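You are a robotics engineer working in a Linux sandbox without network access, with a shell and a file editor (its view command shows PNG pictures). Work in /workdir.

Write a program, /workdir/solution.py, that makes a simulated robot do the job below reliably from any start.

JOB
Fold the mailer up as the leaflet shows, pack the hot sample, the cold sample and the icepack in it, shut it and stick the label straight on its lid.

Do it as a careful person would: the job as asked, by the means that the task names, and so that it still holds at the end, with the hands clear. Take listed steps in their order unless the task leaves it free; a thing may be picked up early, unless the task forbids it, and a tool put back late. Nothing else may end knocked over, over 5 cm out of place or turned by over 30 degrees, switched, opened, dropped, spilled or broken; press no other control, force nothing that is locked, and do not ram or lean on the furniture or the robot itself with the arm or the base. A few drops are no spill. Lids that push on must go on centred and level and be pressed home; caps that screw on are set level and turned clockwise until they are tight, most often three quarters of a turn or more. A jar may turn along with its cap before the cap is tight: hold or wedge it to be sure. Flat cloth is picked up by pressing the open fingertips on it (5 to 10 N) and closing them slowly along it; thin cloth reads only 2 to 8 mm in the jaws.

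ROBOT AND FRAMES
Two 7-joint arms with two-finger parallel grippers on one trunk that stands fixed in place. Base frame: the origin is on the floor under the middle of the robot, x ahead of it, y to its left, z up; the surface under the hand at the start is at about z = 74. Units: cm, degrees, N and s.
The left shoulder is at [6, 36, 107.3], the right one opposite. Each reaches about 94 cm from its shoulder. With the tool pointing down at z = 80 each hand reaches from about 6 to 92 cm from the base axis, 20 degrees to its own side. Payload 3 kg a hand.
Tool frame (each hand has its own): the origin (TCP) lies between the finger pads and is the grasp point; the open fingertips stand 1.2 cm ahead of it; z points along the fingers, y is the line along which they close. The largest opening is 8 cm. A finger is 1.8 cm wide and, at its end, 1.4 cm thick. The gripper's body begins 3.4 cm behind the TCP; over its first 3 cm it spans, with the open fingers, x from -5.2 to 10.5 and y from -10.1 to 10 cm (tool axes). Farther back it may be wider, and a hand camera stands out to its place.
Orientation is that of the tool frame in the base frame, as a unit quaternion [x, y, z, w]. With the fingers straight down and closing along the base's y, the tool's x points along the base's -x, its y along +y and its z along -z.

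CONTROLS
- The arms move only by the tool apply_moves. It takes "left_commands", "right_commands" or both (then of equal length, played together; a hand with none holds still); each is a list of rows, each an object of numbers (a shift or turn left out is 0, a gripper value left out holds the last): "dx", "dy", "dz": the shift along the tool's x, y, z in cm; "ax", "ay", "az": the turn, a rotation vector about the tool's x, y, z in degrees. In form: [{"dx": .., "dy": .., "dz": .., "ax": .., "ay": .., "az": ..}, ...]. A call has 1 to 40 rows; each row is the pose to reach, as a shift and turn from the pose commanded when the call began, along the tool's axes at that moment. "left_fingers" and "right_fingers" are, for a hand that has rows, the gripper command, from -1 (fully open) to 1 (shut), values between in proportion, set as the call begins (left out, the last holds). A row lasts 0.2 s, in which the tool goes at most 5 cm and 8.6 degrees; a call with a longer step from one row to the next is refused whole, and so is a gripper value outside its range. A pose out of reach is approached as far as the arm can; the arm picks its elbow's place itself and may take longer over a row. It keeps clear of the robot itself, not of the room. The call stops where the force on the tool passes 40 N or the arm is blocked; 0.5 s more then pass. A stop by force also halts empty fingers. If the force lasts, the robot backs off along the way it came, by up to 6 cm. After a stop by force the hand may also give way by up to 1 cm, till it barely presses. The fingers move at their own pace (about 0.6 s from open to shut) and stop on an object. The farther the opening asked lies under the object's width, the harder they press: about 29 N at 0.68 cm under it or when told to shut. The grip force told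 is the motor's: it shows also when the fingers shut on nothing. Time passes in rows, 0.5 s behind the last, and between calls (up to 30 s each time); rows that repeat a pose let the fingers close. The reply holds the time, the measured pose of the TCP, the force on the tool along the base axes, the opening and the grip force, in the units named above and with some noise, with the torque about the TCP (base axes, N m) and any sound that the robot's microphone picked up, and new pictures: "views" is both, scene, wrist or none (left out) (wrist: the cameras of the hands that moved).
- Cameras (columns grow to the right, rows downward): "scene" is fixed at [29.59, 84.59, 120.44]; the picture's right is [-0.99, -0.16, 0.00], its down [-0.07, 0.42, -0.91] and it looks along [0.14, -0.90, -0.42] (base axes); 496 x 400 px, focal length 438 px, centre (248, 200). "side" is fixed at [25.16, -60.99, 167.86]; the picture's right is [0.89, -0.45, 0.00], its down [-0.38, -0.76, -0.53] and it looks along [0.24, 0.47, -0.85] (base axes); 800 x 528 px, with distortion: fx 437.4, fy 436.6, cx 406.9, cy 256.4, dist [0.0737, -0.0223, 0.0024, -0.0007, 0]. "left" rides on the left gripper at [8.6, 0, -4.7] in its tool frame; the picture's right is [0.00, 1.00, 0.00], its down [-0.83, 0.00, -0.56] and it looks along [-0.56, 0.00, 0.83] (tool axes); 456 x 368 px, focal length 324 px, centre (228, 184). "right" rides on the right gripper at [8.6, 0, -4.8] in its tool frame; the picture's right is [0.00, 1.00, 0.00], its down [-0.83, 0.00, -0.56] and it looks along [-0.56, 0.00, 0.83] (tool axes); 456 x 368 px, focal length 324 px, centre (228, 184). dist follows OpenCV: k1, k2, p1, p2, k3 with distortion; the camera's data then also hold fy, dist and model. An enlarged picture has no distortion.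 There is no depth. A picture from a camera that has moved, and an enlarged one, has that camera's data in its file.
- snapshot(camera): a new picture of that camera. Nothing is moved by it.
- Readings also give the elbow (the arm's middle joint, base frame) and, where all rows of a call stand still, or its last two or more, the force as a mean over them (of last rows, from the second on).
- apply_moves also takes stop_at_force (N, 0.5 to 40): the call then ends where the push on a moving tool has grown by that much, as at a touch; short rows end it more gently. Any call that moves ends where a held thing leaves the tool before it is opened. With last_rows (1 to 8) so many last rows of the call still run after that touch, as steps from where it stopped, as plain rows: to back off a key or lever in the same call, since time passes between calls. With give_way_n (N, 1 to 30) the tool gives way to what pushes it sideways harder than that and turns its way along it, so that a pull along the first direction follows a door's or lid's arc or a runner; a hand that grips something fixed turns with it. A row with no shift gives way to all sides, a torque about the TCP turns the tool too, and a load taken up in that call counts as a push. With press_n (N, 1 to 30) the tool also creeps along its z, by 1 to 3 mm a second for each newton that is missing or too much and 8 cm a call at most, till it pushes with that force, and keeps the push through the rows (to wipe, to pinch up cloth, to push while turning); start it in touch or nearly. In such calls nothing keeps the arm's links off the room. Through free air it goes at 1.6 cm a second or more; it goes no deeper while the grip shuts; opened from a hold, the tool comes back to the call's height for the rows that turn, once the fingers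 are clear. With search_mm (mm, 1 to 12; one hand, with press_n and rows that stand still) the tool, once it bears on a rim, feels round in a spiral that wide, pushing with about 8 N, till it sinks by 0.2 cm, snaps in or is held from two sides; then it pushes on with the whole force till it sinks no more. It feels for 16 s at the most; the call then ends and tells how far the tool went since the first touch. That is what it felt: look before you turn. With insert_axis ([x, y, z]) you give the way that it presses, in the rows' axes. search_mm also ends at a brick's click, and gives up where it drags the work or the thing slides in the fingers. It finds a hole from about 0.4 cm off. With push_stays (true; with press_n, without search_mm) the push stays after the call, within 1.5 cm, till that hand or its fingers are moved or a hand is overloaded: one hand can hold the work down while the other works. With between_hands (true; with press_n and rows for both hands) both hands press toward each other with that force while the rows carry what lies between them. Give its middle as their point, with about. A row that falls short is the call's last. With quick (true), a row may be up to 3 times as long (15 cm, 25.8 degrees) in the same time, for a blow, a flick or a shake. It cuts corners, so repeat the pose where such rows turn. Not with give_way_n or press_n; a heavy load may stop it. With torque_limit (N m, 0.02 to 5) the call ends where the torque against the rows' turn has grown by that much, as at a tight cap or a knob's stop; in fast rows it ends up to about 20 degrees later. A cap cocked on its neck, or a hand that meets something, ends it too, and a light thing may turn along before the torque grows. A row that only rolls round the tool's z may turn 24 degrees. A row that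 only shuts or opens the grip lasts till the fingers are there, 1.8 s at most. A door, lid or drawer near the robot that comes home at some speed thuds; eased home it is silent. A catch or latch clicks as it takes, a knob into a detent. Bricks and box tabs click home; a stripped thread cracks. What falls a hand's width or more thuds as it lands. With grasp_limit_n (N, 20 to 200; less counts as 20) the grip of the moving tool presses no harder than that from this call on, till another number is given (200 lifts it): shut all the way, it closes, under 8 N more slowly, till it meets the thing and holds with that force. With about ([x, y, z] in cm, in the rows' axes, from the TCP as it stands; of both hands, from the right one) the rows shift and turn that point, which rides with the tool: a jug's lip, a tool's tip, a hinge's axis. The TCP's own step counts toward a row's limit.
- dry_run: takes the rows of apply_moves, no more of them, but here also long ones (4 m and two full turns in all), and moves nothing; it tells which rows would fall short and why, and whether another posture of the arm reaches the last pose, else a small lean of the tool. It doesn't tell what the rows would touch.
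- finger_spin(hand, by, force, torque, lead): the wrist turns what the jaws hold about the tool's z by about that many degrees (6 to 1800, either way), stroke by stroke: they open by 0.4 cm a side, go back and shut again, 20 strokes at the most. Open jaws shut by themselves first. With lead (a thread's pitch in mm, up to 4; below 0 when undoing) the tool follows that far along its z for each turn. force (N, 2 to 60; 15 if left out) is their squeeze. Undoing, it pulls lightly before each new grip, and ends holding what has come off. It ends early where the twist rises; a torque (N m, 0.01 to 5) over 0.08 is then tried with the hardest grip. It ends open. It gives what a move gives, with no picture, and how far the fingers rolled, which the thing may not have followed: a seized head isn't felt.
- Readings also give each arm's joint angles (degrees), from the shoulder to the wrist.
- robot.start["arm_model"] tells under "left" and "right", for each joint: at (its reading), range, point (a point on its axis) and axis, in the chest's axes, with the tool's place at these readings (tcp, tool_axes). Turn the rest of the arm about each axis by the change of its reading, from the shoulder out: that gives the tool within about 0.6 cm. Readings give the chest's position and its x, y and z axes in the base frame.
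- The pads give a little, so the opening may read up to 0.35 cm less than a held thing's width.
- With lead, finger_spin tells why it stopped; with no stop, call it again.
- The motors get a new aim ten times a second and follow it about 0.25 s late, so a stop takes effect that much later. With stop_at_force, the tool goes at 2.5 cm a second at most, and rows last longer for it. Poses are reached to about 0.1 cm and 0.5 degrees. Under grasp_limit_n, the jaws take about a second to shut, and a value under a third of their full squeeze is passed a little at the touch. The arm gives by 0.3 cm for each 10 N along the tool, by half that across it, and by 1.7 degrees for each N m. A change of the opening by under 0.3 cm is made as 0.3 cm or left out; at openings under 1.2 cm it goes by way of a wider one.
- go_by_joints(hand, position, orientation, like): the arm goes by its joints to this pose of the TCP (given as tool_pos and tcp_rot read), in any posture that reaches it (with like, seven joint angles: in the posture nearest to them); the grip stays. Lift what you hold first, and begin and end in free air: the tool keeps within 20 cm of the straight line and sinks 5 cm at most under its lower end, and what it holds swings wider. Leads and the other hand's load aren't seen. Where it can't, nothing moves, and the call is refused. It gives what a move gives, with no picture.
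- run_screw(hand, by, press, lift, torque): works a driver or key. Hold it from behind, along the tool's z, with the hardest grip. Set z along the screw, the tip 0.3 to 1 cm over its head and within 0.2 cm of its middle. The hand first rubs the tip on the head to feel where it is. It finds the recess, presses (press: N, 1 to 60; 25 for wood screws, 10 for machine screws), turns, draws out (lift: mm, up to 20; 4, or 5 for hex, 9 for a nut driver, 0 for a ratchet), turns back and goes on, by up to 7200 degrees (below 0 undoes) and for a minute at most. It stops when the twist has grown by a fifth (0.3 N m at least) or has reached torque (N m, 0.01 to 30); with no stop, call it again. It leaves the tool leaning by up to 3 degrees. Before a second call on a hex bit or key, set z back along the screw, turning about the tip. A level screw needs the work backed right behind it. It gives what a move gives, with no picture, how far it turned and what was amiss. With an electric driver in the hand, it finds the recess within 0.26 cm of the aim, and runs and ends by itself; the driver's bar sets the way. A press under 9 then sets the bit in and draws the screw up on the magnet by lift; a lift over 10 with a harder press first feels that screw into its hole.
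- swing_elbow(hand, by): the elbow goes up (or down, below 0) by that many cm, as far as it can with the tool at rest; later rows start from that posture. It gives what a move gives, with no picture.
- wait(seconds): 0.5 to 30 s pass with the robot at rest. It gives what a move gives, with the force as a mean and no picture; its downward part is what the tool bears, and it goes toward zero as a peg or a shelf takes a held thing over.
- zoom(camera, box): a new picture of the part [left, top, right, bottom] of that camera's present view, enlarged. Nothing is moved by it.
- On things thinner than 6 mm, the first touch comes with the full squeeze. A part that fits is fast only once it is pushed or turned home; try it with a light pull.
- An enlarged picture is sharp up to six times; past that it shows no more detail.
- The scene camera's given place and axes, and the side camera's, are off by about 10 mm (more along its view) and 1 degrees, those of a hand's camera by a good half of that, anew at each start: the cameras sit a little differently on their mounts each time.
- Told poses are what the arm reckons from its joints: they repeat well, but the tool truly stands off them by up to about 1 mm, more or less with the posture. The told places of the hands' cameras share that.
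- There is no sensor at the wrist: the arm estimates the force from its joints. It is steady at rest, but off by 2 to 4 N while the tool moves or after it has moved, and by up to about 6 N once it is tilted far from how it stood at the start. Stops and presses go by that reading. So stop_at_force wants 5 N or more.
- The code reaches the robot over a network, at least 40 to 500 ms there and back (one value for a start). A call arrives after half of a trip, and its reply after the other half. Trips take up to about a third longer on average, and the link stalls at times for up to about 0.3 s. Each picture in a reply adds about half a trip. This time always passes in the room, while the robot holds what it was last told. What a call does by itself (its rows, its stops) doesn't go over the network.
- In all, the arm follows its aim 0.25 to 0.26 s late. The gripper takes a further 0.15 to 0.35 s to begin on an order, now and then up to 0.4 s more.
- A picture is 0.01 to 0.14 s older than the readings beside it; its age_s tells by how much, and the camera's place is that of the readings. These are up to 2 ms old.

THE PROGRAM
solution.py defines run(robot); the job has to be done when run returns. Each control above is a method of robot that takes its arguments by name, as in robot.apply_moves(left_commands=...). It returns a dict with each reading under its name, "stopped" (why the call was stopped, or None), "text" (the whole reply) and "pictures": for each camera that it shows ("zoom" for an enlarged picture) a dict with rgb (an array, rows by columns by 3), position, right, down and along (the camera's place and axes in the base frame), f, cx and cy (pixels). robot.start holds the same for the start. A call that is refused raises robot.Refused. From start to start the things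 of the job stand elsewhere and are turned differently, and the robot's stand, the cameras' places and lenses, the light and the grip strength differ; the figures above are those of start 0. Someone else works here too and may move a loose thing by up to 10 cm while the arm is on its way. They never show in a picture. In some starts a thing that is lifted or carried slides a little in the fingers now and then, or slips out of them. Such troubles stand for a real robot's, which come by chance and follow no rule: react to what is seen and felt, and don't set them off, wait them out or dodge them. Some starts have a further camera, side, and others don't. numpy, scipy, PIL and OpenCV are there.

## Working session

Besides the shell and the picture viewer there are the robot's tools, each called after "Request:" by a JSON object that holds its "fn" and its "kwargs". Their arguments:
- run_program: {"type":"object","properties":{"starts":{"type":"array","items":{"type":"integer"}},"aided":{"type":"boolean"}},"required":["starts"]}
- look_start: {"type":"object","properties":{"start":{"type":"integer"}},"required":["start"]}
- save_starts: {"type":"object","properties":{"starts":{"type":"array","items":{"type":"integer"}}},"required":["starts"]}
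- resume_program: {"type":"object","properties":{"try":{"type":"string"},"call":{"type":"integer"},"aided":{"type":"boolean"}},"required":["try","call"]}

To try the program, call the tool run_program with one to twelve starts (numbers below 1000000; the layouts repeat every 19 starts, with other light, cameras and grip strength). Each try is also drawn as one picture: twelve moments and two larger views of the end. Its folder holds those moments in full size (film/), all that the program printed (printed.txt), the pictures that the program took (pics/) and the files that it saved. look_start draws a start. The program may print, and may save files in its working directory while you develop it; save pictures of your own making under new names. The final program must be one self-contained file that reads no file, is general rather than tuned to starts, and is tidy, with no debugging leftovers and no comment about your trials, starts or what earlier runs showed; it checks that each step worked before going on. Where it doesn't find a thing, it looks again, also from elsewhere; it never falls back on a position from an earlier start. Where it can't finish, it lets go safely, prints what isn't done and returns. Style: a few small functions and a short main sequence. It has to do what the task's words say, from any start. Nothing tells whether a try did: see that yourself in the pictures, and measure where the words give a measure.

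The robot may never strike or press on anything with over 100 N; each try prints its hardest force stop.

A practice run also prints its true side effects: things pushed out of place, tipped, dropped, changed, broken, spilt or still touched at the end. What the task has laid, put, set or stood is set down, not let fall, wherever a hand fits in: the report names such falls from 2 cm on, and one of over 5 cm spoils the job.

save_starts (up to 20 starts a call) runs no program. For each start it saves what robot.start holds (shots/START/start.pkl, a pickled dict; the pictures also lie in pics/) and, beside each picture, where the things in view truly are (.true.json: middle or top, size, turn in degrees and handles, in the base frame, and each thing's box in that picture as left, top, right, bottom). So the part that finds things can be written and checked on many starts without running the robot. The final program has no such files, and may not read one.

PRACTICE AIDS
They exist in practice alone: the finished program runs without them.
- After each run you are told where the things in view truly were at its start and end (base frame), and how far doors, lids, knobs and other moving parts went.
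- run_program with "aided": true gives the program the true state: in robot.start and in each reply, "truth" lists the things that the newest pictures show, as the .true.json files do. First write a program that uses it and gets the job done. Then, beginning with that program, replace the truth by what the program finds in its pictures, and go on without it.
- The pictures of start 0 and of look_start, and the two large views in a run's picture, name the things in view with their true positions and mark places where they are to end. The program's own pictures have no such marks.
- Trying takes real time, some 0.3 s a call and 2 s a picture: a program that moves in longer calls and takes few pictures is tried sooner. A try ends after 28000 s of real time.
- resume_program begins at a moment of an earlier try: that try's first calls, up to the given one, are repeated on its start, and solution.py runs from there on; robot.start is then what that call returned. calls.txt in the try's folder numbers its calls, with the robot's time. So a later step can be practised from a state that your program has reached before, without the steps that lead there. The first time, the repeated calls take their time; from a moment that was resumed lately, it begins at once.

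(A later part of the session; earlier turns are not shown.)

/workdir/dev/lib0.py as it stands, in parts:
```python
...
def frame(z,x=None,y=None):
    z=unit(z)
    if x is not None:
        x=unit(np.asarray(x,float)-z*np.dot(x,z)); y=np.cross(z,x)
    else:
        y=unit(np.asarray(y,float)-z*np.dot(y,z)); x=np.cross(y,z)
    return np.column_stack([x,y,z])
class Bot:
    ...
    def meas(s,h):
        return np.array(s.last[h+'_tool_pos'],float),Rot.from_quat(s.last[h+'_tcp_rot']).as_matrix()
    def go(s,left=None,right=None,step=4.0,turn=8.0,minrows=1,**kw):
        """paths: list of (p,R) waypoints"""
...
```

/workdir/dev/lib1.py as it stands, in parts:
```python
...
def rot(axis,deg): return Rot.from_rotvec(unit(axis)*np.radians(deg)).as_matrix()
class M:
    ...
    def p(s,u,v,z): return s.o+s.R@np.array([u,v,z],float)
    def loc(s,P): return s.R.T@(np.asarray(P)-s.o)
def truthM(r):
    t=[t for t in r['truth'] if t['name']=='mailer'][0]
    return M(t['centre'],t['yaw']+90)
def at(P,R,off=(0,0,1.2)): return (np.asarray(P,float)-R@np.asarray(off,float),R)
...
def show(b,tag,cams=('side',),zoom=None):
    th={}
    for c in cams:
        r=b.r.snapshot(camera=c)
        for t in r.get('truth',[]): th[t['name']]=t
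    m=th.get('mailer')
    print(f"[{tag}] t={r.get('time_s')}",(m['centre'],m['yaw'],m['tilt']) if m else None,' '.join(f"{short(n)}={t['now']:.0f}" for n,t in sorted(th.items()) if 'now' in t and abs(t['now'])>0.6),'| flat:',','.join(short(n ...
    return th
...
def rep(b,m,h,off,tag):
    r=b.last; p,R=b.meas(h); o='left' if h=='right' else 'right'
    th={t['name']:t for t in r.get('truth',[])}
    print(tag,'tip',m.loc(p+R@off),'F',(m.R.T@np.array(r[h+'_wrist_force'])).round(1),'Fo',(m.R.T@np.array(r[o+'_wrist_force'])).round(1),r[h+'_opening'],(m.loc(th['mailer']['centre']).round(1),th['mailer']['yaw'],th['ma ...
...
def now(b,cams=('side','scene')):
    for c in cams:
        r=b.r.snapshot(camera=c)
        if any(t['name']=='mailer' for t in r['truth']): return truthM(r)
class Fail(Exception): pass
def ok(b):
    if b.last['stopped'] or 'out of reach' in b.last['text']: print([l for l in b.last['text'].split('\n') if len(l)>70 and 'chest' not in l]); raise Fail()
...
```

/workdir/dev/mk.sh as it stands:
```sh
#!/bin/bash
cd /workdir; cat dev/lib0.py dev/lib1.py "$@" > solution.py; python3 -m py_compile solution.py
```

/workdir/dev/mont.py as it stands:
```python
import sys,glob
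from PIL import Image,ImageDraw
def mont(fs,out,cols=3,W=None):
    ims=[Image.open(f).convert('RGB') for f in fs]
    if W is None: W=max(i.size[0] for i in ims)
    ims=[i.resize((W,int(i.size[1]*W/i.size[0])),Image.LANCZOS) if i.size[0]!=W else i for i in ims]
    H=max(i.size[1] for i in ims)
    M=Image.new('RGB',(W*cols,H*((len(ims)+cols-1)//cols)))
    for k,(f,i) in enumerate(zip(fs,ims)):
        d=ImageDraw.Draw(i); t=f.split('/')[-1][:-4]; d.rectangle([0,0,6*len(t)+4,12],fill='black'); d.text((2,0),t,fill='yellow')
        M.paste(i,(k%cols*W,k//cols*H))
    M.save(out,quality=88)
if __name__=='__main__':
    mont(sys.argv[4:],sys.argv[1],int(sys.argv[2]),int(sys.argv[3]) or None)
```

```bash
cd /workdir; ls runs/032_start16 runs/032_start16/film runs/032_start16/pics; cat runs/032_start16/printed.txt | cut -c1-400; cat runs/032_start16/calls.txt | tail -30 | cut -c1-200
```

```text
runs/032_start16:
calls.txt
film
film.png
pics
printed.txt
solution.py

runs/032_start16/film:
00_0s.png
01_6s.png
02_13s.png
03_19s.png
04_25s.png
05_31s.png
06_37s.png
07_44s.png
08_50s.png
09_57s.png
10_63s.png
11_67s.png

runs/032_start16/pics:
000_left.json
000_left.png
000_right.json
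000_right.png
000_scene.json
000_scene.png
000_side.json
000_side.png
007_side.json
007_side.png
014_left.json
014_left.png
016_left.json
016_left.png
017_left.json
017_left.png
023_side.json
023_side.png
024_left.json
024_left.png
025_side.json
025_side.png
027_left.json
027_left.png
029_left.json
029_left.png
033_side.json
033_side.png
034_left.json
034_left.png
035_side.json
035_side.png
036_side.json
036_side.png
038_left.json
038_left.png
040_left.json
040_left.png
041_side.json
041_side.png
042_left.json
042_left.png
043_side.json
043_side.png
044_left.json
044_left.png
046_side.json
046_side.png
047_left.json
047_left.png
048_side.json
048_side.png
049_left.json
049_left.png
now [32.1 -7.6 74. ] 2.0
hold tip [26.52 -5.04  0.3 ] F [-4.7 -0.4 12.9] Fo [ 2.3 -0.2  0. ] 0.0 (array([0. , 0. , 0.2]), -88.0, 0)  
lift tip [-8.28  4.96  5.91] F [ 1.2 -0.   1.7] Fo [ 0.6  0.4 10.3] 8.0 (array([0.4, 0.1, 2. ]), -88.0, 8) B=2.5 F=0.5 lid=2.8 tuck=2.4 
closed tip [-7.92  4.96  5.94] F [ 7.8 -1.2  1.6] Fo [-1.3  0.4 10.6] 0.28 (array([0.4, 0.1, 2.3]), -88.0, 13) B=7.0 F=30.3 Low=-0.3 lid=4.7 tuck=1.1 
110 tip [-3.13  5.06  5.76] F [-9.4  2.   1.4] Fo [ 4.2 -0.6  6.5] 0.28 (array([1.3, 0.2, 1.4]), -89.0, 11) B=9.2 F=101.0 Low=-0.3 lid=1.4 
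60 tip [-6.74  4.84  5.29] F [ 7.1 -1.4  1.6] Fo [-3.4  0.7  8.7] 0.28 (array([ 1. , -0. ,  1.6]), -88.0, 6) B=2.0 F=52.9 Low=-0.3 lid=2.4 tuck=1.8 
[rest] t=None ([33.0, -7.6, 74.2], -88.0, 0) F=50 | flat: B,Lfe,Lwing,Low,Lwt,lid,Rbe,Rwing,tuck
now [33.  -7.6 74. ] 2.0
130 tip [-4.53  5.    5.08] F [-3.2 -0.3  3.7] Fo [-1.6  1.2  8.2] 0.0 (array([0.1, 0.2, 0.1]), -89.0, 0) F=126.0 
151 tip [-3.57  4.98  4.18] F [-6.7  2.5 13.3] Fo [-1.4  0.8  8. ] 0.0 (array([0.1, 0.2, 0.1]), -89.0, 0) F=141.4 Lfe=-8.6 
[rest] t=None ([33.1, -7.4, 74.2], -89.0, 0) F=75 Lfe=-1 | flat: B,Lwing,Low,Lwt,lid,Rbe,Rwing,tuck
regrasp tip [-7.35  5.03  5.31] F [0.7 0.3 1.7] Fo [-1.8  0.8  8.5] 0.28 (array([0. , 0. , 0.2]), -89.0, 0) F=74.9 Lfe=-1.1 
B 30 tip [-4.34  5.1  12.24] F [-8.9  5.3  1.1] Fo [1.4 0.4 8.6] 0.28 (array([0.8, 0.1, 4.6]), -89.0, 23) B=9.2 F=70.0 Lfe=-1.1 lid=10.9 Rfe=-1.1 tuck=3.0 
[] t=None ([33.9, -7.3, 78.6], -89.0, 23) B=9 F=70 Lfe=-1 lid=11 Rfe=-1 tuck=3 | flat: Lwing,Low,Lwt,Rwing
B 60 tip [ 1.32  4.99 16.31] F [-6.1  4.1  4.1] Fo [ 2.9 -0.6  8.8] 0.28 (array([ 3. , -0.1,  6.2]), -89.0, 58) B=48.6 F=48.0 Lfe=-1.1 lid=9.2 Rfe=-1.1 
[] t=None ([36.2, -7.4, 80.1], -89.0, 58) B=49 F=48 Lfe=-1 lid=9 Rfe=-1 | flat: Lwing,Low,Lwt,Rwing,tuck
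B 90 tip [ 8.53  4.95 17.27] F [-4.7  0.3  5.9] Fo [ 2.3 -0.6  9. ] 0.28 (array([ 6.1, -0.1,  6.6]), -89.0, 90) B=85.5 F=26.0 Lfe=-1.1 lid=4.9 Rfe=-1.1 
[] t=None ([39.3, -7.4, 80.5], -89.0, 91) B=86 F=26 Lfe=-1 lid=4 Rfe=-1 | flat: Lwing,Low,Lwt,Rwing,tuck
B 120 tip [16.    4.93 14.31] F [-2.   2.4  1.7] Fo [ 1.6 -0.6  9. ] 0.28 (array([ 9.1, -0.2,  5.6]), -89.0, 121) B=117.8 F=15.1 Lfe=-1.1 lid=3.5 
[] t=None ([42.2, -7.4, 79.6], -89.0, 121) B=118 F=15 Lfe=-1 lid=4 | flat: Lbe,Lwing,Low,Lwt,Rwing,tuck
STOPPED stopped in row 2 (left hand): the force on the tool passed its limit at 52 N (the readings are from after the stop); the commanded pose is now the measured one
B 130 tip [17.22  4.84 13.71] F [-2.3  0.5  2.6] Fo [0.8 0.1 0.1] 0.28 (array([ 9.7, -0.2,  5.6]), -89.0, 122) B=117.3 F=23.9 Lfe=-1.1 lid=4.3 
['stopped in row 2 (left hand): the force on the tool passed its limit at 52 N (the readings are from after the stop); the commanded pose is now the measured one']
ABORT
10 20.3 s apply_moves
11 25.4 s apply_moves
12 27.7 s apply_moves
13 30.9 s apply_moves
14 33.6 s apply_moves
15 35.8 s apply_moves
16 36.8 s apply_moves
17 37.0 s snapshot
18 37.3 s snapshot
19 37.5 s snapshot
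20 39.5 s apply_moves
21 43.6 s apply_moves
22 46.0 s apply_moves
23 49.7 s apply_moves
24 51.3 s apply_moves
25 51.5 s snapshot
26 51.7 s snapshot
27 52.0 s snapshot
28 52.2 s snapshot
29 54.2 s apply_moves
30 56.7 s apply_moves
31 58.7 s apply_moves
32 58.9 s snapshot
33 60.9 s apply_moves
34 61.1 s snapshot
35 63.1 s apply_moves
36 63.4 s snapshot
37 65.3 s apply_moves
38 65.6 s snapshot
39 66.9 s apply_moves
```

View /workdir/start0/pics/000_side.png

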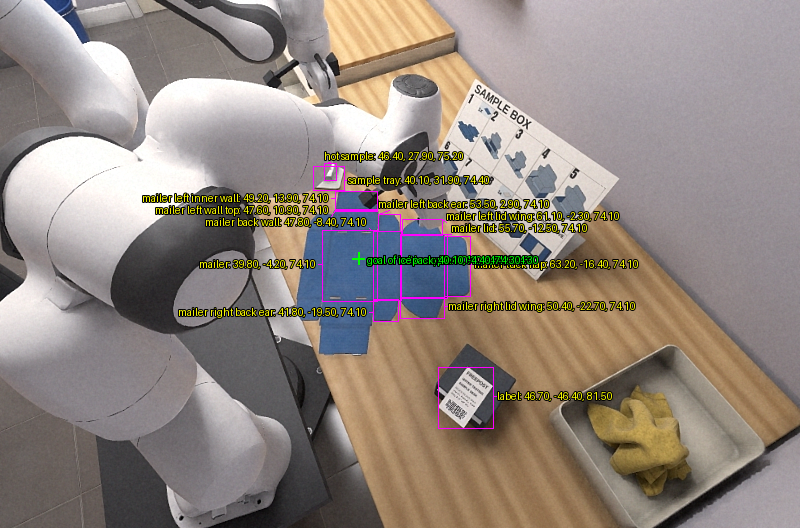

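```bash
cd /workdir; python3 dev/mont.py /tmp/m.jpg 2 700 runs/032_start16/film/09_57s.png runs/032_start16/film/10_63s.png runs/032_start16/film/11_67s.png runs/032_start16/pics/048_side.png
```

```text
(no output)
```

View /tmp/m.jpg

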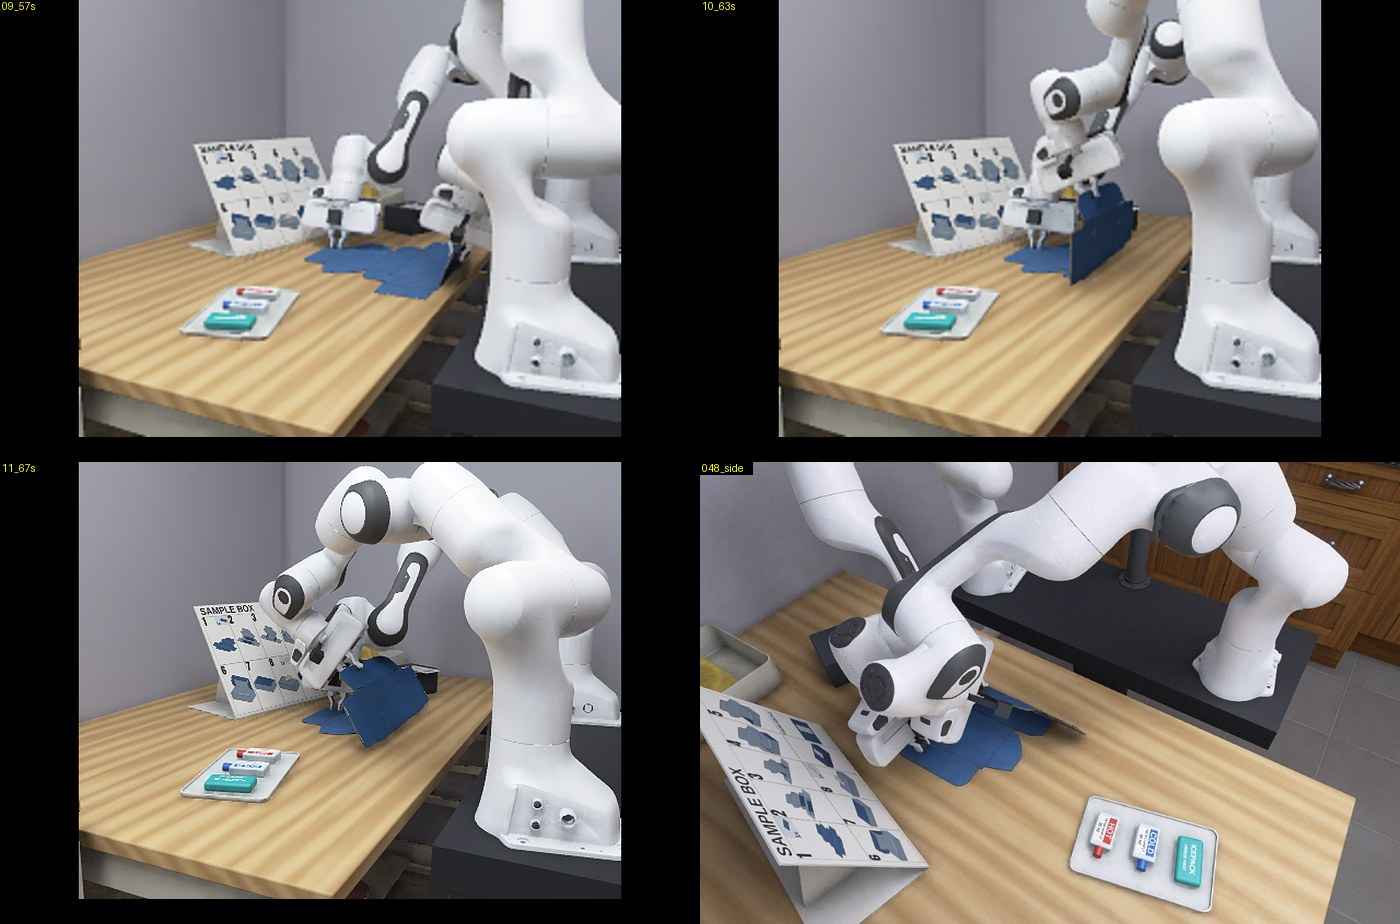

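```bash
cd /workdir; cat > dev/e33.py <<'EOF'
def sc(a): a=np.radians(a); return np.sin(a),np.cos(a)
def main(b):
    robot=b.r; m=M((33.1,-7.4),1.0); h='left'
    V=5; D=5.3; th=75
    R0=frame(-Z,x=m.v)
    def T(l): return rot(m.v,-l)@R0
    P=lambda t:(rep(b,m,h,(0,0,0),t),ok(b))
    RH=rot(m.u,20)@frame(-Z,x=-m.v)
    hold=lambda z:at(m.p(26.5,-5,z),RH,(0.875,0,1.2))
    def pose(th,d,u0=-5.9,dz=0):
        s,c=sc(th); return (m.p(u0-d*c,V,0.14+d*s+dz),T(90-th))
    def swing(be,tf,tilt):
        s0,c0=sc(tilt); s1,c1=sc(be+tilt); s2,c2=sc(be+tilt+tf)
        return (m.p(12.2-6.3*c0-11.8*c1-D*c2,V,0.14+6.3*s0+11.8*s1+D*s2),T(90-be-tilt-tf))
    b.go(left=[swing(115,t,3) for t in (10,5,0,-5)],views='wrist'); P('open')
    def sw(be): return swing(be,max(th-be*0.6,12),min(3,be*0.2))
    b.go(left=[sw(t) for t in np.arange(115,54,-5)],views='wrist'); P('back')
    b.go(right=[hold(3),at(m.p(26.5,-25,20),RH)]); show(b,'free')
    def down(a): 
        s1,c1=sc(a); tf=max(th-a*0.6,12); s2,c2=sc(a+tf)
        return (m.p(5.9-11.8*c1-D*c2,V,0.14+0.2+11.8*s1+D*s2),T(90-a-tf))
    b.go(left=[down(t) for t in np.arange(55,-1,-5)],views='wrist'); P('down')
    b.go(left=[b.cmd[h]]*3,left_fingers=0); b.go(left=[pose(th,12)]); show(b,'end',('side','scene','left'))
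EOF
dev/mk.sh dev/e33.py
```

```text
(no output)
```

Request:
{"fn": "resume_program", "kwargs": {"try": "032_start16", "call": 38, "aided": true}}

```text
start 16: the program ran to its end; ended at 81 s after 10 calls; force stops 0; side effects: none; picture: runs/033_start16/film.png
truly, at the start (base frame, cm): mailer middle [38.5, -7.3, 74.1], turned -88.0 degrees; hot sample middle [56.5, 29.9, 75.2], turned 12.0 degrees; mailer inside top [38.9, -7.3, 74.3], turned -88.0 degrees; cold sample middle [54.6, 37.1, 75.2], turned 15.0 degrees; icepack middle [52.7, 44.4, 75.2], turned 18.0 degrees; label middle [46.2, -41.2, 81.5], turned -115.0 degrees; sample box leaflet middle [80.9, -15.8, 87.3], turned -105.0 degrees; sample tray middle [54.6, 37.1, 74.4], turned 15.0 degrees; mailer tuck flap middle [65.0, -6.6, 74.1], turned to -0.0 degrees (shut 90.0, open 0.0); mailer right lid wing middle [56.8, -18.4, 74.1], turned to 0.0 degrees (shut 90.0, open 0.0); mailer lid middle [56.4, -6.8, 74.1], turned to -0.0 degrees (shut 90.0, open 0.0); mailer right back ear middle [47.8, -19.7, 74.1], turned to 0.0 degrees (shut 90.0, open 0.0); mailer left inner wall middle [38.0, 13.1, 74.1], turned to 0.0 degrees (shut 90.0, open 0.0); mailer back wall middle [47.6, -7.1, 74.1], turned to -0.0 degrees (shut 90.0, open 0.0); mailer left wall top middle [38.1, 9.7, 74.1], turned to 0.0 degrees (shut 90.0, open 0.0); mailer left back ear middle [47.1, 5.5, 74.1], turned to 0.0 degrees (shut 90.0, open 0.0)
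truly, at the end (base frame, cm): mailer middle [34.4, -7.5, 74.1], turned -89.0 degrees; hot sample middle [56.5, 29.9, 75.2], turned 12.0 degrees; mailer inside top [34.8, -7.5, 74.3], turned -89.0 degrees; cold sample middle [54.6, 37.1, 75.2], turned 15.0 degrees; icepack middle [52.7, 44.4, 75.2], turned 18.0 degrees; label middle [46.2, -41.2, 81.5], turned -115.0 degrees; mailer front wall middle [26.1, -7.7, 76.1], turned to 38.3 degrees (shut 90.0, open 0.0); mailer left front ear middle [25.9, 4.9, 76.0], turned to -1.0 degrees (shut 90.0, open 0.0); mailer left outer wall middle [34.1, 6.0, 74.2], turned to 0.1 degrees (shut 90.0, open 0.0); mailer left wall top middle [34.1, 9.5, 74.2], turned to 0.0 degrees (shut 90.0, open 0.0); mailer right front ear middle [26.4, -20.3, 76.0], turned to -1.0 degrees (shut 90.0, open 0.0); mailer back wall middle [42.2, -7.4, 76.7], turned to 52.8 degrees (shut 90.0, open 0.0); mailer right lid wing middle [47.6, -18.8, 84.0], turned to 0.1 degrees (shut 90.0, open 0.0); mailer left back ear middle [41.9, 5.3, 76.6], turned to 0.0 degrees (shut 90.0, open 0.0); mailer left inner wall middle [34.0, 12.9, 74.2], turned to -0.0 degrees (shut 90.0, open 0.0); label feeder middle [49.2, -42.6, 77.7], turned -115.0 degrees
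truly, parts that move: mailer tuck flap turns from 90 (shut) to 0 (open) degrees: -0 at the start, -0.1 to 3 on the way, 0 at the end; mailer right lid wing turns from 90 (shut) to 0 (open) degrees: 0 at the start, 0 to 0.1 on the way, 0.1 at the end; mailer lid turns from 90 (shut) to 0 (open) degrees: -0 at the start, -0 to 10.9 on the way, 2.7 at the end; mailer right back ear turns from 90 (shut) to 0 (open) degrees: 0 at the start, 0 to 0 on the way, 0 at the end; mailer left inner wall turns from 90 (shut) to 0 (open) degrees: 0 at the start, 0 to 0 on the way, -0 at the end; mailer back wall turns from 90 (shut) to 0 (open) degrees: -0 at the start, -0 to 117.8 on the way, 52.8 at the end; mailer left wall top turns from 90 (shut) to 0 (open) degrees: 0 at the start, 0 to 0 on the way, 0 at the end; mailer left back ear turns from 90 (shut) to 0 (open) degrees: 0 at the start, 0 to 0 on the way, 0 at the end
open tip [13.64  4.96 15.66] F [-0.4 -1.1  1.9] Fo [ 1.2 -0.6  8.5] 0.28 (array([ 8.8, -0.2,  5.5]), -89.0, 118) B=116.4 F=-4.1 Lfe=-1.1 lid=1.4 
back tip [ 0.57  4.97 15.46] F [-0.5  2.1  1.9] Fo [0.8 0.3 9.1] 0.28 (array([ 2.8, -0. ,  5.2]), -89.0, 58) B=57.2 F=42.3 Lfe=-1.0 lid=0.4 Rfe=-1.0 
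[free] t=None ([36.1, -7.5, 79.2], -89.0, 57) B=57 F=42 Lfe=-1 Rfe=-1 | flat: Lbe,Liw,Low,Lwt,Row
down tip [-7.17  4.97  5.29] F [-1.4  1.6  5.7] Fo [-2.1 -0.8 -1.5] 0.28 (array([ 0.3, -0. ,  0.1]), -89.0, 0) B=51.7 F=73.7 Lfe=-1.0 lid=2.7 Rfe=-1.0 
[end] t=None ([34.4, -7.5, 74.1], -89.0, 0) B=53 F=38 Lfe=-1 Rfe=-1 | flat: Lbe,Liw,Low,Lwt,Rwing
```

```bash
cd /workdir; cat >> dev/lib1.py <<'EOF'
def sc(a): a=np.radians(a); return np.sin(a),np.cos(a)
HAND={1:'left',-1:'right'}
def tool(m,s,yaw=0,out=0,back=0):
    """yaw: camera turned outward; out: body leans outward; back: body leans toward the robot"""
    return rot(m.v,-back)@rot(m.u,-s*out)@rot(Z,-s*yaw)@frame(-Z,x=-m.u)
def mv(b,s,path,fingers=None,**kw):
    if fingers is not None: kw[HAND[s]+'_fingers']=fingers
    b.go(**{HAND[s]:path},**kw)
    return b.last
def grip(cm): return 1-cm/4
EOF
cat > dev/e34.py <<'EOF'
def main(b):
    robot=b.r; m=truthM(robot.start); XE=23.0; h='left'
    b.go(left=[(np.array([35,30,100.]),b.cmd['left'][1])])
    Rd=frame(-Z,x=-m.u); push=m.o[0]-(XE+9.2)
    b.go(right=[at(m.p(31,0,8),Rd),at(m.p(31,0,0.8),Rd)],right_fingers=-1); ok(b)
    b.go(right=[at(m.p(31,0,0.12),Rd)]*2,step=0.2); ok(b)
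    b.go(right=[at(m.p(29.3+0.87-push,0,0.12),Rd)],step=1); ok(b)
    b.go(right=[at(m.p(31-push,0,5),Rd)])
    m=now(b); print('now',m.o,m.ang)
    V=7
    R0=frame(-Z,x=m.v); sy=np.sign(R0[:,1]@-m.u); DL=1.6
    def T(l): return rot(m.v,-l)@R0
    def pad(u,z,l): return at(m.p(u,V,z),T(l),(0,4*sy,1.2-DL))
    P=lambda t:(rep(b,m,h,(0,0,0),t),ok(b))
    RH=tool(m,-1,90,23)
    hold=lambda z:at(m.p(26.5,-7,z),RH,(0.875,0,1.2))
    b.go(right=[hold(5),hold(0.9)],right_fingers=1); ok(b)
    b.go(right=[hold(-0.2)]*2,step=0.2); ok(b); rep(b,m,'right',(0.875,0,1.2),'hold')
    b.go(left=[(m.p(-8,V,12),R0),pad(-13.3,3,17)]); ok(b)
    b.go(left=[pad(-12.7,0,17)],step=1); ok(b)
    b.go(left=[pad(-12.1,0,17),pad(-11.9,0.6,22),pad(-11.7,1.6,31),pad(-11.4,3.4,44)],step=0.3,turn=3,views='wrist'); P('lift')
    p,R=b.cmd[h]
    b.go(left=[(p,R)]*5,left_fingers=1,views='wrist'); P('closed')
    if b.last['left_opening']<0.1: raise Fail()
    q=m.loc(p); print('tcp',q)
    b.go(left=[(p,T(35))]+[(m.p(-5.5-5.3*sc(t)[1],V,1.5+5.3*sc(t)[0]),T(90-t)) for t in (65,75,90)],views='wrist'); P('up')
    b.go(left=[(m.p(-5.5,V,4.2),T(0))],step=0.1,stop_at_force=6,views='wrist'); rep(b,m,h,(0,0,0),'touch')
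    q=m.loc(b.meas(h)[0]); D=q[2]-0.14+0.05; m=M(m.p(q[0]+5.9,0,0),m.ang); print('D',D,m.o); show(b,'touch')
    def swing(be,tf,tilt):
        s0,c0=sc(tilt); s1,c1=sc(be+tilt); s2,c2=sc(be+tilt+tf)
        return (m.p(12.2-6.3*c0-11.8*c1-D*c2,V,0.14+6.3*s0+11.8*s1+D*s2),T(90-be-tilt-tf))
    def sw(be): return swing(be,np.interp(be,[0,30,60,100,140],[90,50,35,15,0]),np.interp(be,[0,15,100,130],[0,3,3,0]))
    for rng in ((0,60),(60,110),(110,125),(125,135),(135,140),(140,145),(145,150)):
        b.go(left=[sw(t) for t in np.linspace(rng[0],rng[1],max(4,(rng[1]-rng[0])//5+1))[1:]],views='wrist'); P(f'B {rng[1]}')
    show(b,'')
    b.go(left=[sw(t) for t in np.arange(145,79,-5)]); P('back')
    b.go(right=[hold(3),at(m.p(26.5,-27,10),RH)]); show(b,'free')
    def down(a): 
        s1,c1=sc(a); tf=np.interp(a,[0,30,60,100,140],[90,50,35,15,0]); s2,c2=sc(a+tf)
        return (m.p(5.9-11.8*c1-D*c2,V,0.14+0.1+11.8*s1+D*s2),T(90-a-tf))
    b.go(left=[down(t) for t in np.arange(80,-1,-5)],views='wrist'); P('down')
    show(b,'end',('side','scene','left'))
EOF
dev/mk.sh dev/e34.py
```

```text
(no output)
```

Request:
{"fn": "run_program", "kwargs": {"starts": [16], "aided": true}}

```text
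start 16: the program ran to its end; ended at 48 s after 21 calls; force stops 1, the hardest at 46 N; side effects: sample box front is still touched; sample box back is still touched; sample box right front ear is still touched; picture: runs/034_start16/film.png
truly, at the start (base frame, cm): mailer middle [38.5, -7.3, 74.1], turned -88.0 degrees; hot sample middle [56.5, 29.9, 75.2], turned 12.0 degrees; mailer inside top [38.9, -7.3, 74.3], turned -88.0 degrees; cold sample middle [54.6, 37.1, 75.2], turned 15.0 degrees; icepack middle [52.7, 44.4, 75.2], turned 18.0 degrees; label middle [46.2, -41.2, 81.5], turned -115.0 degrees; sample box leaflet middle [80.9, -15.8, 87.3], turned -105.0 degrees; sample tray middle [54.6, 37.1, 74.4], turned 15.0 degrees; mailer tuck flap middle [65.0, -6.6, 74.1], turned to -0.0 degrees (shut 90.0, open 0.0); mailer right lid wing middle [56.8, -18.4, 74.1], turned to 0.0 degrees (shut 90.0, open 0.0); mailer lid middle [56.4, -6.8, 74.1], turned to -0.0 degrees (shut 90.0, open 0.0); mailer right back ear middle [47.8, -19.7, 74.1], turned to 0.0 degrees (shut 90.0, open 0.0); mailer left inner wall middle [38.0, 13.1, 74.1], turned to 0.0 degrees (shut 90.0, open 0.0); mailer back wall middle [47.6, -7.1, 74.1], turned to -0.0 degrees (shut 90.0, open 0.0); mailer left wall top middle [38.1, 9.7, 74.1], turned to 0.0 degrees (shut 90.0, open 0.0); mailer left back ear middle [47.1, 5.5, 74.1], turned to 0.0 degrees (shut 90.0, open 0.0)
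truly, at the end (base frame, cm): mailer middle [51.1, -6.6, 78.4], turned -99.0 degrees; hot sample middle [56.5, 29.9, 75.2], turned 12.0 degrees; mailer inside top [51.5, -6.7, 78.2], turned -99.0 degrees; cold sample middle [54.6, 37.1, 75.2], turned 15.0 degrees; icepack middle [52.7, 44.4, 75.2], turned 18.0 degrees; label middle [46.2, -41.2, 81.5], turned -115.0 degrees; mailer left front ear middle [51.4, 6.1, 84.3], turned to -0.1 degrees (shut 90.0, open 0.0); mailer back wall middle [58.4, -7.7, 74.2], turned to 44.5 degrees (shut 90.0, open 0.0); mailer front wall middle [49.6, -6.4, 84.4], turned to 100.8 degrees (shut 90.0, open 0.0); mailer right back ear middle [56.3, -20.1, 74.2], turned to 0.2 degrees (shut 90.0, open 0.0); mailer lid middle [67.2, -9.0, 74.2], turned to 1.6 degrees (shut 90.0, open 0.0); mailer left outer wall middle [53.2, 6.7, 78.5], turned to 0.8 degrees (shut 90.0, open 0.0); mailer right lid wing middle [65.5, -20.4, 74.2], turned to 0.5 degrees (shut 90.0, open 0.0); mailer left wall top middle [53.7, 10.2, 78.5], turned to 0.0 degrees (shut 90.0, open 0.0); mailer right outer wall middle [49.2, -20.0, 78.5], turned to 0.8 degrees (shut 90.0, open 0.0); mailer left back ear middle [60.1, 4.8, 74.2], turned to 0.3 degrees (shut 90.0, open 0.0)
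truly, parts that move: mailer tuck flap turns from 90 (shut) to 0 (open) degrees: -0 at the start, -0.1 to 4.5 on the way, 0.3 at the end; mailer right lid wing turns from 90 (shut) to 0 (open) degrees: 0 at the start, 0 to 0.5 on the way, 0.5 at the end; mailer lid turns from 90 (shut) to 0 (open) degrees: -0 at the start, -0 to 30.4 on the way, 1.6 at the end; mailer right back ear turns from 90 (shut) to 0 (open) degrees: 0 at the start, 0 to 0.2 on the way, 0.2 at the end; mailer left inner wall turns from 90 (shut) to 0 (open) degrees: 0 at the start, 0 to 0 on the way, 0 at the end; mailer back wall turns from 90 (shut) to 0 (open) degrees: -0 at the start, -0 to 50 on the way, 44.5 at the end; mailer left wall top turns from 90 (shut) to 0 (open) degrees: 0 at the start, 0 to 0 on the way, 0 at the end; mailer left back ear turns from 90 (shut) to 0 (open) degrees: 0 at the start, 0 to 0.3 on the way, 0.3 at the end
now [32.2 -7.6 74. ] 2.0
hold tip [26.51 -7.01  0.3 ] F [-6.  -0.4 12.7] Fo [-0.6 -0.7  0.3] 0.0 (array([0. , 0. , 0.2]), -88.0, 0)  
lift tip [-8.44  6.94  6.01] F [-2.5 -0.   3.3] Fo [ 0.9 -1.1 10.8] 8.0 (array([0.3, 0.1, 1.9]), -88.0, 9) B=3.6 F=0.5 lid=4.0 tuck=1.2 
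closed tip [-7.96  6.92  6.  ] F [5.4 0.2 0.7] Fo [-0.9  0.3 10.6] 0.28 (array([0.4, 0.1, 2.3]), -88.0, 13) B=7.2 F=30.3 Low=-0.4 lid=5.0 tuck=0.7 
tcp [-8.24  7.    5.89]
up tip [-5.61  7.    6.88] F [-4.1 -0.8  1.5] Fo [-5.6  1.1 12.2] 0.28 (array([0.2, 0.2, 2. ]), -88.0, 13) B=7.9 F=76.1 Low=-0.4 lid=4.9 
STOPPED stopped in row 26 (left hand): the force on the tool changed by as much as was asked; the commanded pose now lies on the row's line, as far along as the tool got
touch tip [-5.62  6.97  4.4 ] F [-0.8  0.8  2.8] Fo [-1.2 -0.2  0.9] 0.28 (array([0.3, 0.2, 0.5]), -88.0, 3) B=2.9 F=86.4 lid=0.3 
D 4.310000000000006 [32.48 -7.59 74.  ]
[touch] t=None ([32.5, -7.4, 74.5], -88.0, 3) B=3 F=86 | flat: Lbe,Lfe,Liw,Low,Lwt,lid,Rwing,tuck
B 60 tip [ 1.16  7.12 15.28] F [-4.3  1.1  1.8] Fo [1.6 1.1 1.3] 0.26 (array([5. , 0.3, 7.9]), -89.0, 41) B=12.9 F=57.9 lid=23.6 tuck=4.5 
B 110 tip [12.57  7.16 14.82] F [-5.8  0.8  3. ] Fo [0.1 0.9 2.6] 0.28 (array([14.3,  0.4,  7.6]), -90.0, 47) B=16.1 F=77.8 lid=30.4 Rwing=0.3 tuck=0.6 
B 125 tip [15.49  7.03 13.11] F [-7.3  0.9  5. ] Fo [ 0.6 -1.7  1.9] 0.32 (array([16.1,  0.2,  5.9]), -93.0, 51) B=40.4 F=81.7 lid=11.0 Rwing=0.5 tuck=0.3 
B 135 tip [17.17  7.07 11.62] F [-8.5  3.6 10.1] Fo [2.9 0.1 2.1] 0.32 (array([17.5,  0.3,  4.7]), -94.0, 50) B=50.0 F=88.7 lid=1.2 Rwing=0.5 
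B 140 tip [17.9   7.07 10.98] F [-14.1   4.8  21. ] Fo [ 5.7 -0.5 -0.7] 0.38 (array([18.1,  0.3,  4.5]), -96.0, 48) B=47.4 F=96.5 Low=0.6 lid=1.1 Rwing=0.5 Row=0.5 
STOPPED stopped in row 3 (left hand): the force on the tool passed its limit at 46 N (the readings are from after the stop); the commanded pose is now the measured one
B 145 tip [18.66  7.25 10.57] F [-5.6  4.3  5.6] Fo [ 0.1  1.8 -0.4] 0.32 (array([18.6,  0.3,  4.4]), -99.0, 45) B=44.3 F=100.8 Lbe=0.3 Low=0.8 lid=1.7 Rwing=0.5 Row=0.8 
['stopped in row 3 (left hand): the force on the tool passed its limit at 46 N (the readings are from after the stop); the commanded pose is now the measured one']
ABORT
```

```bash
cd /workdir; python3 - <<'EOF'
s=open('dev/e34.py').read()
a=s.index("    q=m.loc(p); print('tcp',q)"); e=s.index("    def swing(")
s=s[:a]+"    D=3.65\n"+s[e:]
s=s.replace("np.interp(be,[0,30,60,100,140],[90,50,35,15,0])","np.interp(be,[0,30,60,100,140],[36,30,20,8,0])").replace("((0,60),","((10,60),")
s=s.replace("tf=np.interp(a,[0,30,60,100,140],[90,50,35,15,0])","tf=np.interp(a,[0,30,80],[90,50,14])")
open('dev/e34.py','w').write(s)
EOF
dev/mk.sh dev/e34.py
```

```text
(no output)
```

Request:
{"fn": "run_program", "kwargs": {"starts": [16], "aided": true}}

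```text
start 16: the program ran to its end; ended at 38 s after 18 calls; force stops 1, the hardest at 48 N; side effects: sample box front is still touched; sample box flap is still touched; sample box right front ear is still touched; picture: runs/035_start16/film.png
truly, at the start (base frame, cm): mailer middle [38.5, -7.3, 74.1], turned -88.0 degrees; hot sample middle [56.5, 29.9, 75.2], turned 12.0 degrees; mailer inside top [38.9, -7.3, 74.3], turned -88.0 degrees; cold sample middle [54.6, 37.1, 75.2], turned 15.0 degrees; icepack middle [52.7, 44.4, 75.2], turned 18.0 degrees; label middle [46.2, -41.2, 81.5], turned -115.0 degrees; sample box leaflet middle [80.9, -15.8, 87.3], turned -105.0 degrees; sample tray middle [54.6, 37.1, 74.4], turned 15.0 degrees; mailer tuck flap middle [65.0, -6.6, 74.1], turned to -0.0 degrees (shut 90.0, open 0.0); mailer right lid wing middle [56.8, -18.4, 74.1], turned to 0.0 degrees (shut 90.0, open 0.0); mailer lid middle [56.4, -6.8, 74.1], turned to -0.0 degrees (shut 90.0, open 0.0); mailer right back ear middle [47.8, -19.7, 74.1], turned to 0.0 degrees (shut 90.0, open 0.0); mailer left inner wall middle [38.0, 13.1, 74.1], turned to 0.0 degrees (shut 90.0, open 0.0); mailer back wall middle [47.6, -7.1, 74.1], turned to -0.0 degrees (shut 90.0, open 0.0); mailer left wall top middle [38.1, 9.7, 74.1], turned to 0.0 degrees (shut 90.0, open 0.0); mailer left back ear middle [47.1, 5.5, 74.1], turned to 0.0 degrees (shut 90.0, open 0.0)
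truly, at the end (base frame, cm): mailer middle [42.5, -6.7, 78.5], turned -90.0 degrees; hot sample middle [56.5, 29.9, 75.2], turned 12.0 degrees; mailer inside top [42.3, -6.7, 78.1], turned -90.0 degrees; cold sample middle [54.6, 37.1, 75.2], turned 15.0 degrees; icepack middle [52.7, 44.4, 75.2], turned 18.0 degrees; label middle [46.2, -41.2, 81.5], turned -115.0 degrees; mailer left front ear middle [48.9, 5.9, 84.6], turned to 0.0 degrees (shut 90.0, open 0.0); mailer front wall middle [49.0, -6.7, 84.7], turned to 8.3 degrees (shut 90.0, open 0.0); mailer tuck flap middle [59.0, -6.6, 74.1], turned to -0.0 degrees (shut 90.0, open 0.0); mailer right lid wing middle [50.6, -18.2, 74.2], turned to 0.1 degrees (shut 90.0, open 0.0); mailer lid middle [50.5, -6.7, 74.1], turned to 0.5 degrees (shut 90.0, open 0.0); mailer left outer wall middle [42.4, 6.8, 78.5], turned to -0.4 degrees (shut 90.0, open 0.0); mailer left lid wing middle [50.5, 4.8, 74.2], turned to 0.1 degrees (shut 90.0, open 0.0); mailer left wall top middle [42.4, 10.3, 78.5], turned to 0.0 degrees (shut 90.0, open 0.0); mailer left back ear middle [41.4, 5.9, 74.2], turned to -0.0 degrees (shut 90.0, open 0.0); mailer back wall middle [41.6, -6.7, 74.2], turned to 133.2 degrees (shut 90.0, open 0.0)
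truly, parts that move: mailer tuck flap turns from 90 (shut) to 0 (open) degrees: -0 at the start, -0.1 to 1.3 on the way, -0 at the end; mailer right lid wing turns from 90 (shut) to 0 (open) degrees: 0 at the start, 0 to 0.1 on the way, 0.1 at the end; mailer lid turns from 90 (shut) to 0 (open) degrees: -0 at the start, -0 to 7.8 on the way, 0.5 at the end; mailer right back ear turns from 90 (shut) to 0 (open) degrees: 0 at the start, 0 to 0 on the way, 0 at the end; mailer left inner wall turns from 90 (shut) to 0 (open) degrees: 0 at the start, 0 to 0 on the way, 0 at the end; mailer back wall turns from 90 (shut) to 0 (open) degrees: -0 at the start, -0 to 133.6 on the way, 133.2 at the end; mailer left wall top turns from 90 (shut) to 0 (open) degrees: 0 at the start, 0 to 0 on the way, 0 at the end; mailer left back ear turns from 90 (shut) to 0 (open) degrees: 0 at the start, 0 to 0 on the way, -0 at the end
now [32.1 -7.6 74. ] 2.0
hold tip [26.57 -7.03  0.31] F [-2.4  0.7 12.2] Fo [ 2.6 -1.1 -0.5] 0.0 (array([0. , 0. , 0.2]), -88.0, 0)  
lift tip [-8.46  6.97  6.  ] F [-2.3  1.2  3. ] Fo [ 1.4 -0.2  9.2] 8.0 (array([0.3, 0.2, 1.8]), -88.0, 9) B=3.8 F=0.6 lid=4.0 tuck=1.0 
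closed tip [-7.97  6.92  6.01] F [ 8.6 -0.8  2.1] Fo [-2.4  2.1 11.3] 0.28 (array([0.3, 0.2, 2.4]), -88.0, 13) B=6.7 F=30.2 Low=-0.4 lid=4.6 tuck=1.3 
B 60 tip [-0.04  6.99 14.75] F [-4.   3.   3.8] Fo [-2.4  2.2 11.5] 0.26 (array([3.2, 0.3, 6.2]), -89.0, 61) B=52.9 F=22.2 Low=-0.4 lid=7.8 
B 110 tip [11.88  6.86 14.65] F [-0.4 -3.   2.3] Fo [-2.2  2.3 11.6] 0.26 (array([8.1, 0.3, 6.1]), -89.0, 110) B=106.8 F=8.5 Low=-0.4 lid=3.3 
B 125 tip [14.95  6.83 12.79] F [-1.6 -4.1  4.1] Fo [-2.   2.6 11. ] 0.26 (array([9.4, 0.3, 5.2]), -89.0, 124) B=122.5 F=5.4 Low=-0.4 lid=1.5 
B 135 tip [16.65  6.82 11.35] F [-6.1 -3.5  6.4] Fo [-1.5  2.3 10.9] 0.26 (array([10.1,  0.3,  4.6]), -89.0, 132) B=131.6 F=4.6 Low=-0.4 lid=0.7 
B 140 tip [17.2   6.9  10.92] F [-19.2   6.8  23.5] Fo [ 1.3 -1.2  7.8] 0.28 (array([10.3,  0.4,  4.4]), -89.0, 134) B=133.6 F=6.0 Low=-0.4 lid=0.4 
STOPPED stopped in row 2 (left hand): the force on the tool passed its limit at 48 N (the readings are from after the stop); the commanded pose is now the measured one
B 145 tip [17.44  7.   10.85] F [-0.1 -0.3  3.4] Fo [-4.2 -5.6 11.2] 0.26 (array([10.4,  0.5,  4.4]), -90.0, 134) B=133.5 F=8.2 Low=-0.4 lid=0.4 
['stopped in row 2 (left hand): the force on the tool passed its limit at 48 N (the readings are from after the stop); the commanded pose is now the measured one']
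ABORT
```

```bash
cd /workdir; ls runs/035_start16/film | tail -2; python3 - <<'EOF'
from PIL import Image
im=Image.open('/workdir/runs/035_start16/film.png'); print(im.size)
w,h=im.size
im.crop((0,h-620,w,h)).convert('RGB').save('/tmp/m.jpg')
EOF
```

```text
10_36s.png
11_38s.png
(1280, 1000)
```

View /tmp/m.jpg

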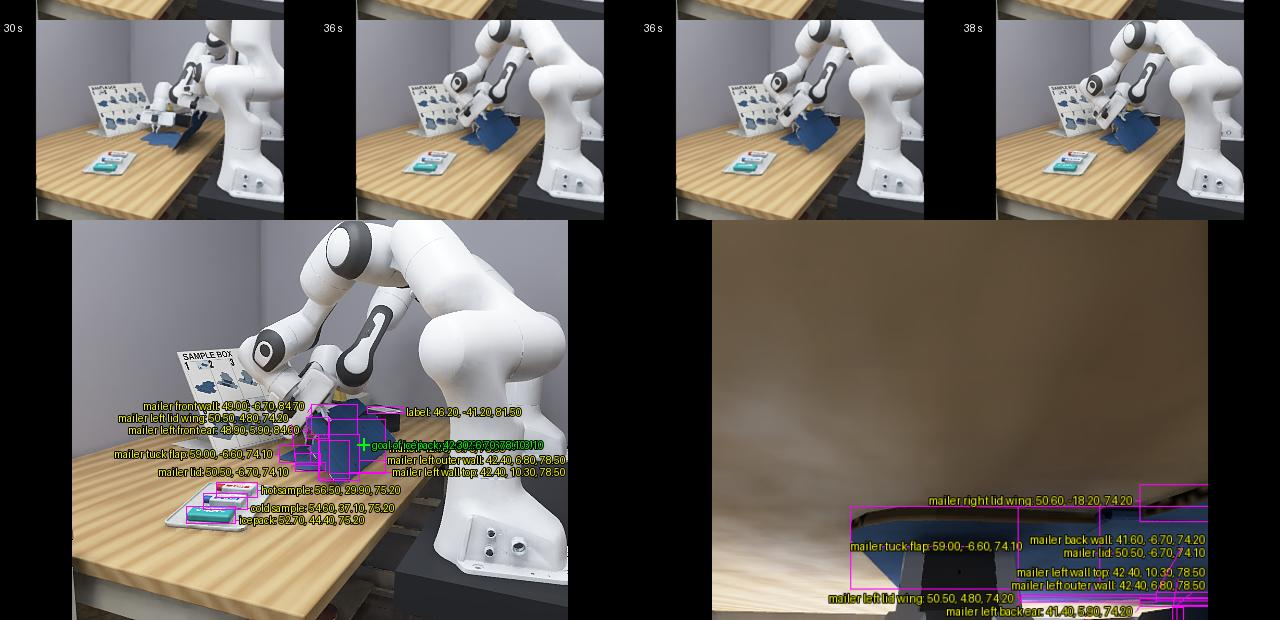

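```bash
cd /workdir; cat runs/035_start16/calls.txt | tail -8; cat > dev/e35.py <<'EOF'
def main(b):
    m=M((32.1,-7.6),2.0); h='left'; V=7; D=3.65
    def T(l): return tool(m,1,90,0,l)
    P=lambda t:(rep(b,m,h,(0,0,0),t),ok(b))
    RH=tool(m,-1,90,23)
    hold=lambda z:at(m.p(26.5,-7,z),RH,(0.875,0,1.2))
    def swing(be,tf,tilt,du=0):
        s0,c0=sc(tilt); s1,c1=sc(be+tilt); s2,c2=sc(be+tilt+tf)
        return (m.p(12.2-6.3*c0-11.8*c1-D*c2+du,V,0.14+6.3*s0+11.8*s1+D*s2),T(90-be-tilt-tf))
    def sw(be): return swing(be,np.interp(be,[0,30,60,100,140],[36,30,20,8,0]),np.interp(be,[0,15,100,130],[0,3,3,0]),np.interp(be,[120,150],[0,-2.5]))
    b.go(right=[hold(2),at(m.p(26.5,-27,12),RH)],views='wrist'); P('holder off')
    for rng in ((110,125),(125,135),(135,140),(140,144),(144,148),(148,152)):
        b.go(left=[sw(t) for t in np.linspace(rng[0],rng[1],max(4,(rng[1]-rng[0])//5+1))[1:]],views='wrist'); P(f'B {rng[1]}')
        if b.last['left_wrist_force'][2]>16: break
    show(b,'')
    b.go(left=[sw(t) for t in np.arange(rng[1]-5,79,-5)]); P('back')
    def down(a): 
        s1,c1=sc(a); tf=np.interp(a,[0,30,80],[90,50,14]); s2,c2=sc(a+tf)
        return (m.p(5.9-11.8*c1-D*c2,V,0.14+0.1+11.8*s1+D*s2),T(90-a-tf))
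    b.go(left=[down(t) for t in np.arange(80,-1,-5)],views='wrist'); P('down')
    show(b,'end',('side','scene','left'))
EOF
dev/mk.sh dev/e35.py
```

```text
11 25.2 s apply_moves
12 27.6 s apply_moves
13 30.4 s apply_moves
14 33.1 s apply_moves
15 34.5 s apply_moves
16 35.8 s apply_moves
17 37.2 s apply_moves
18 38.3 s apply_moves
```

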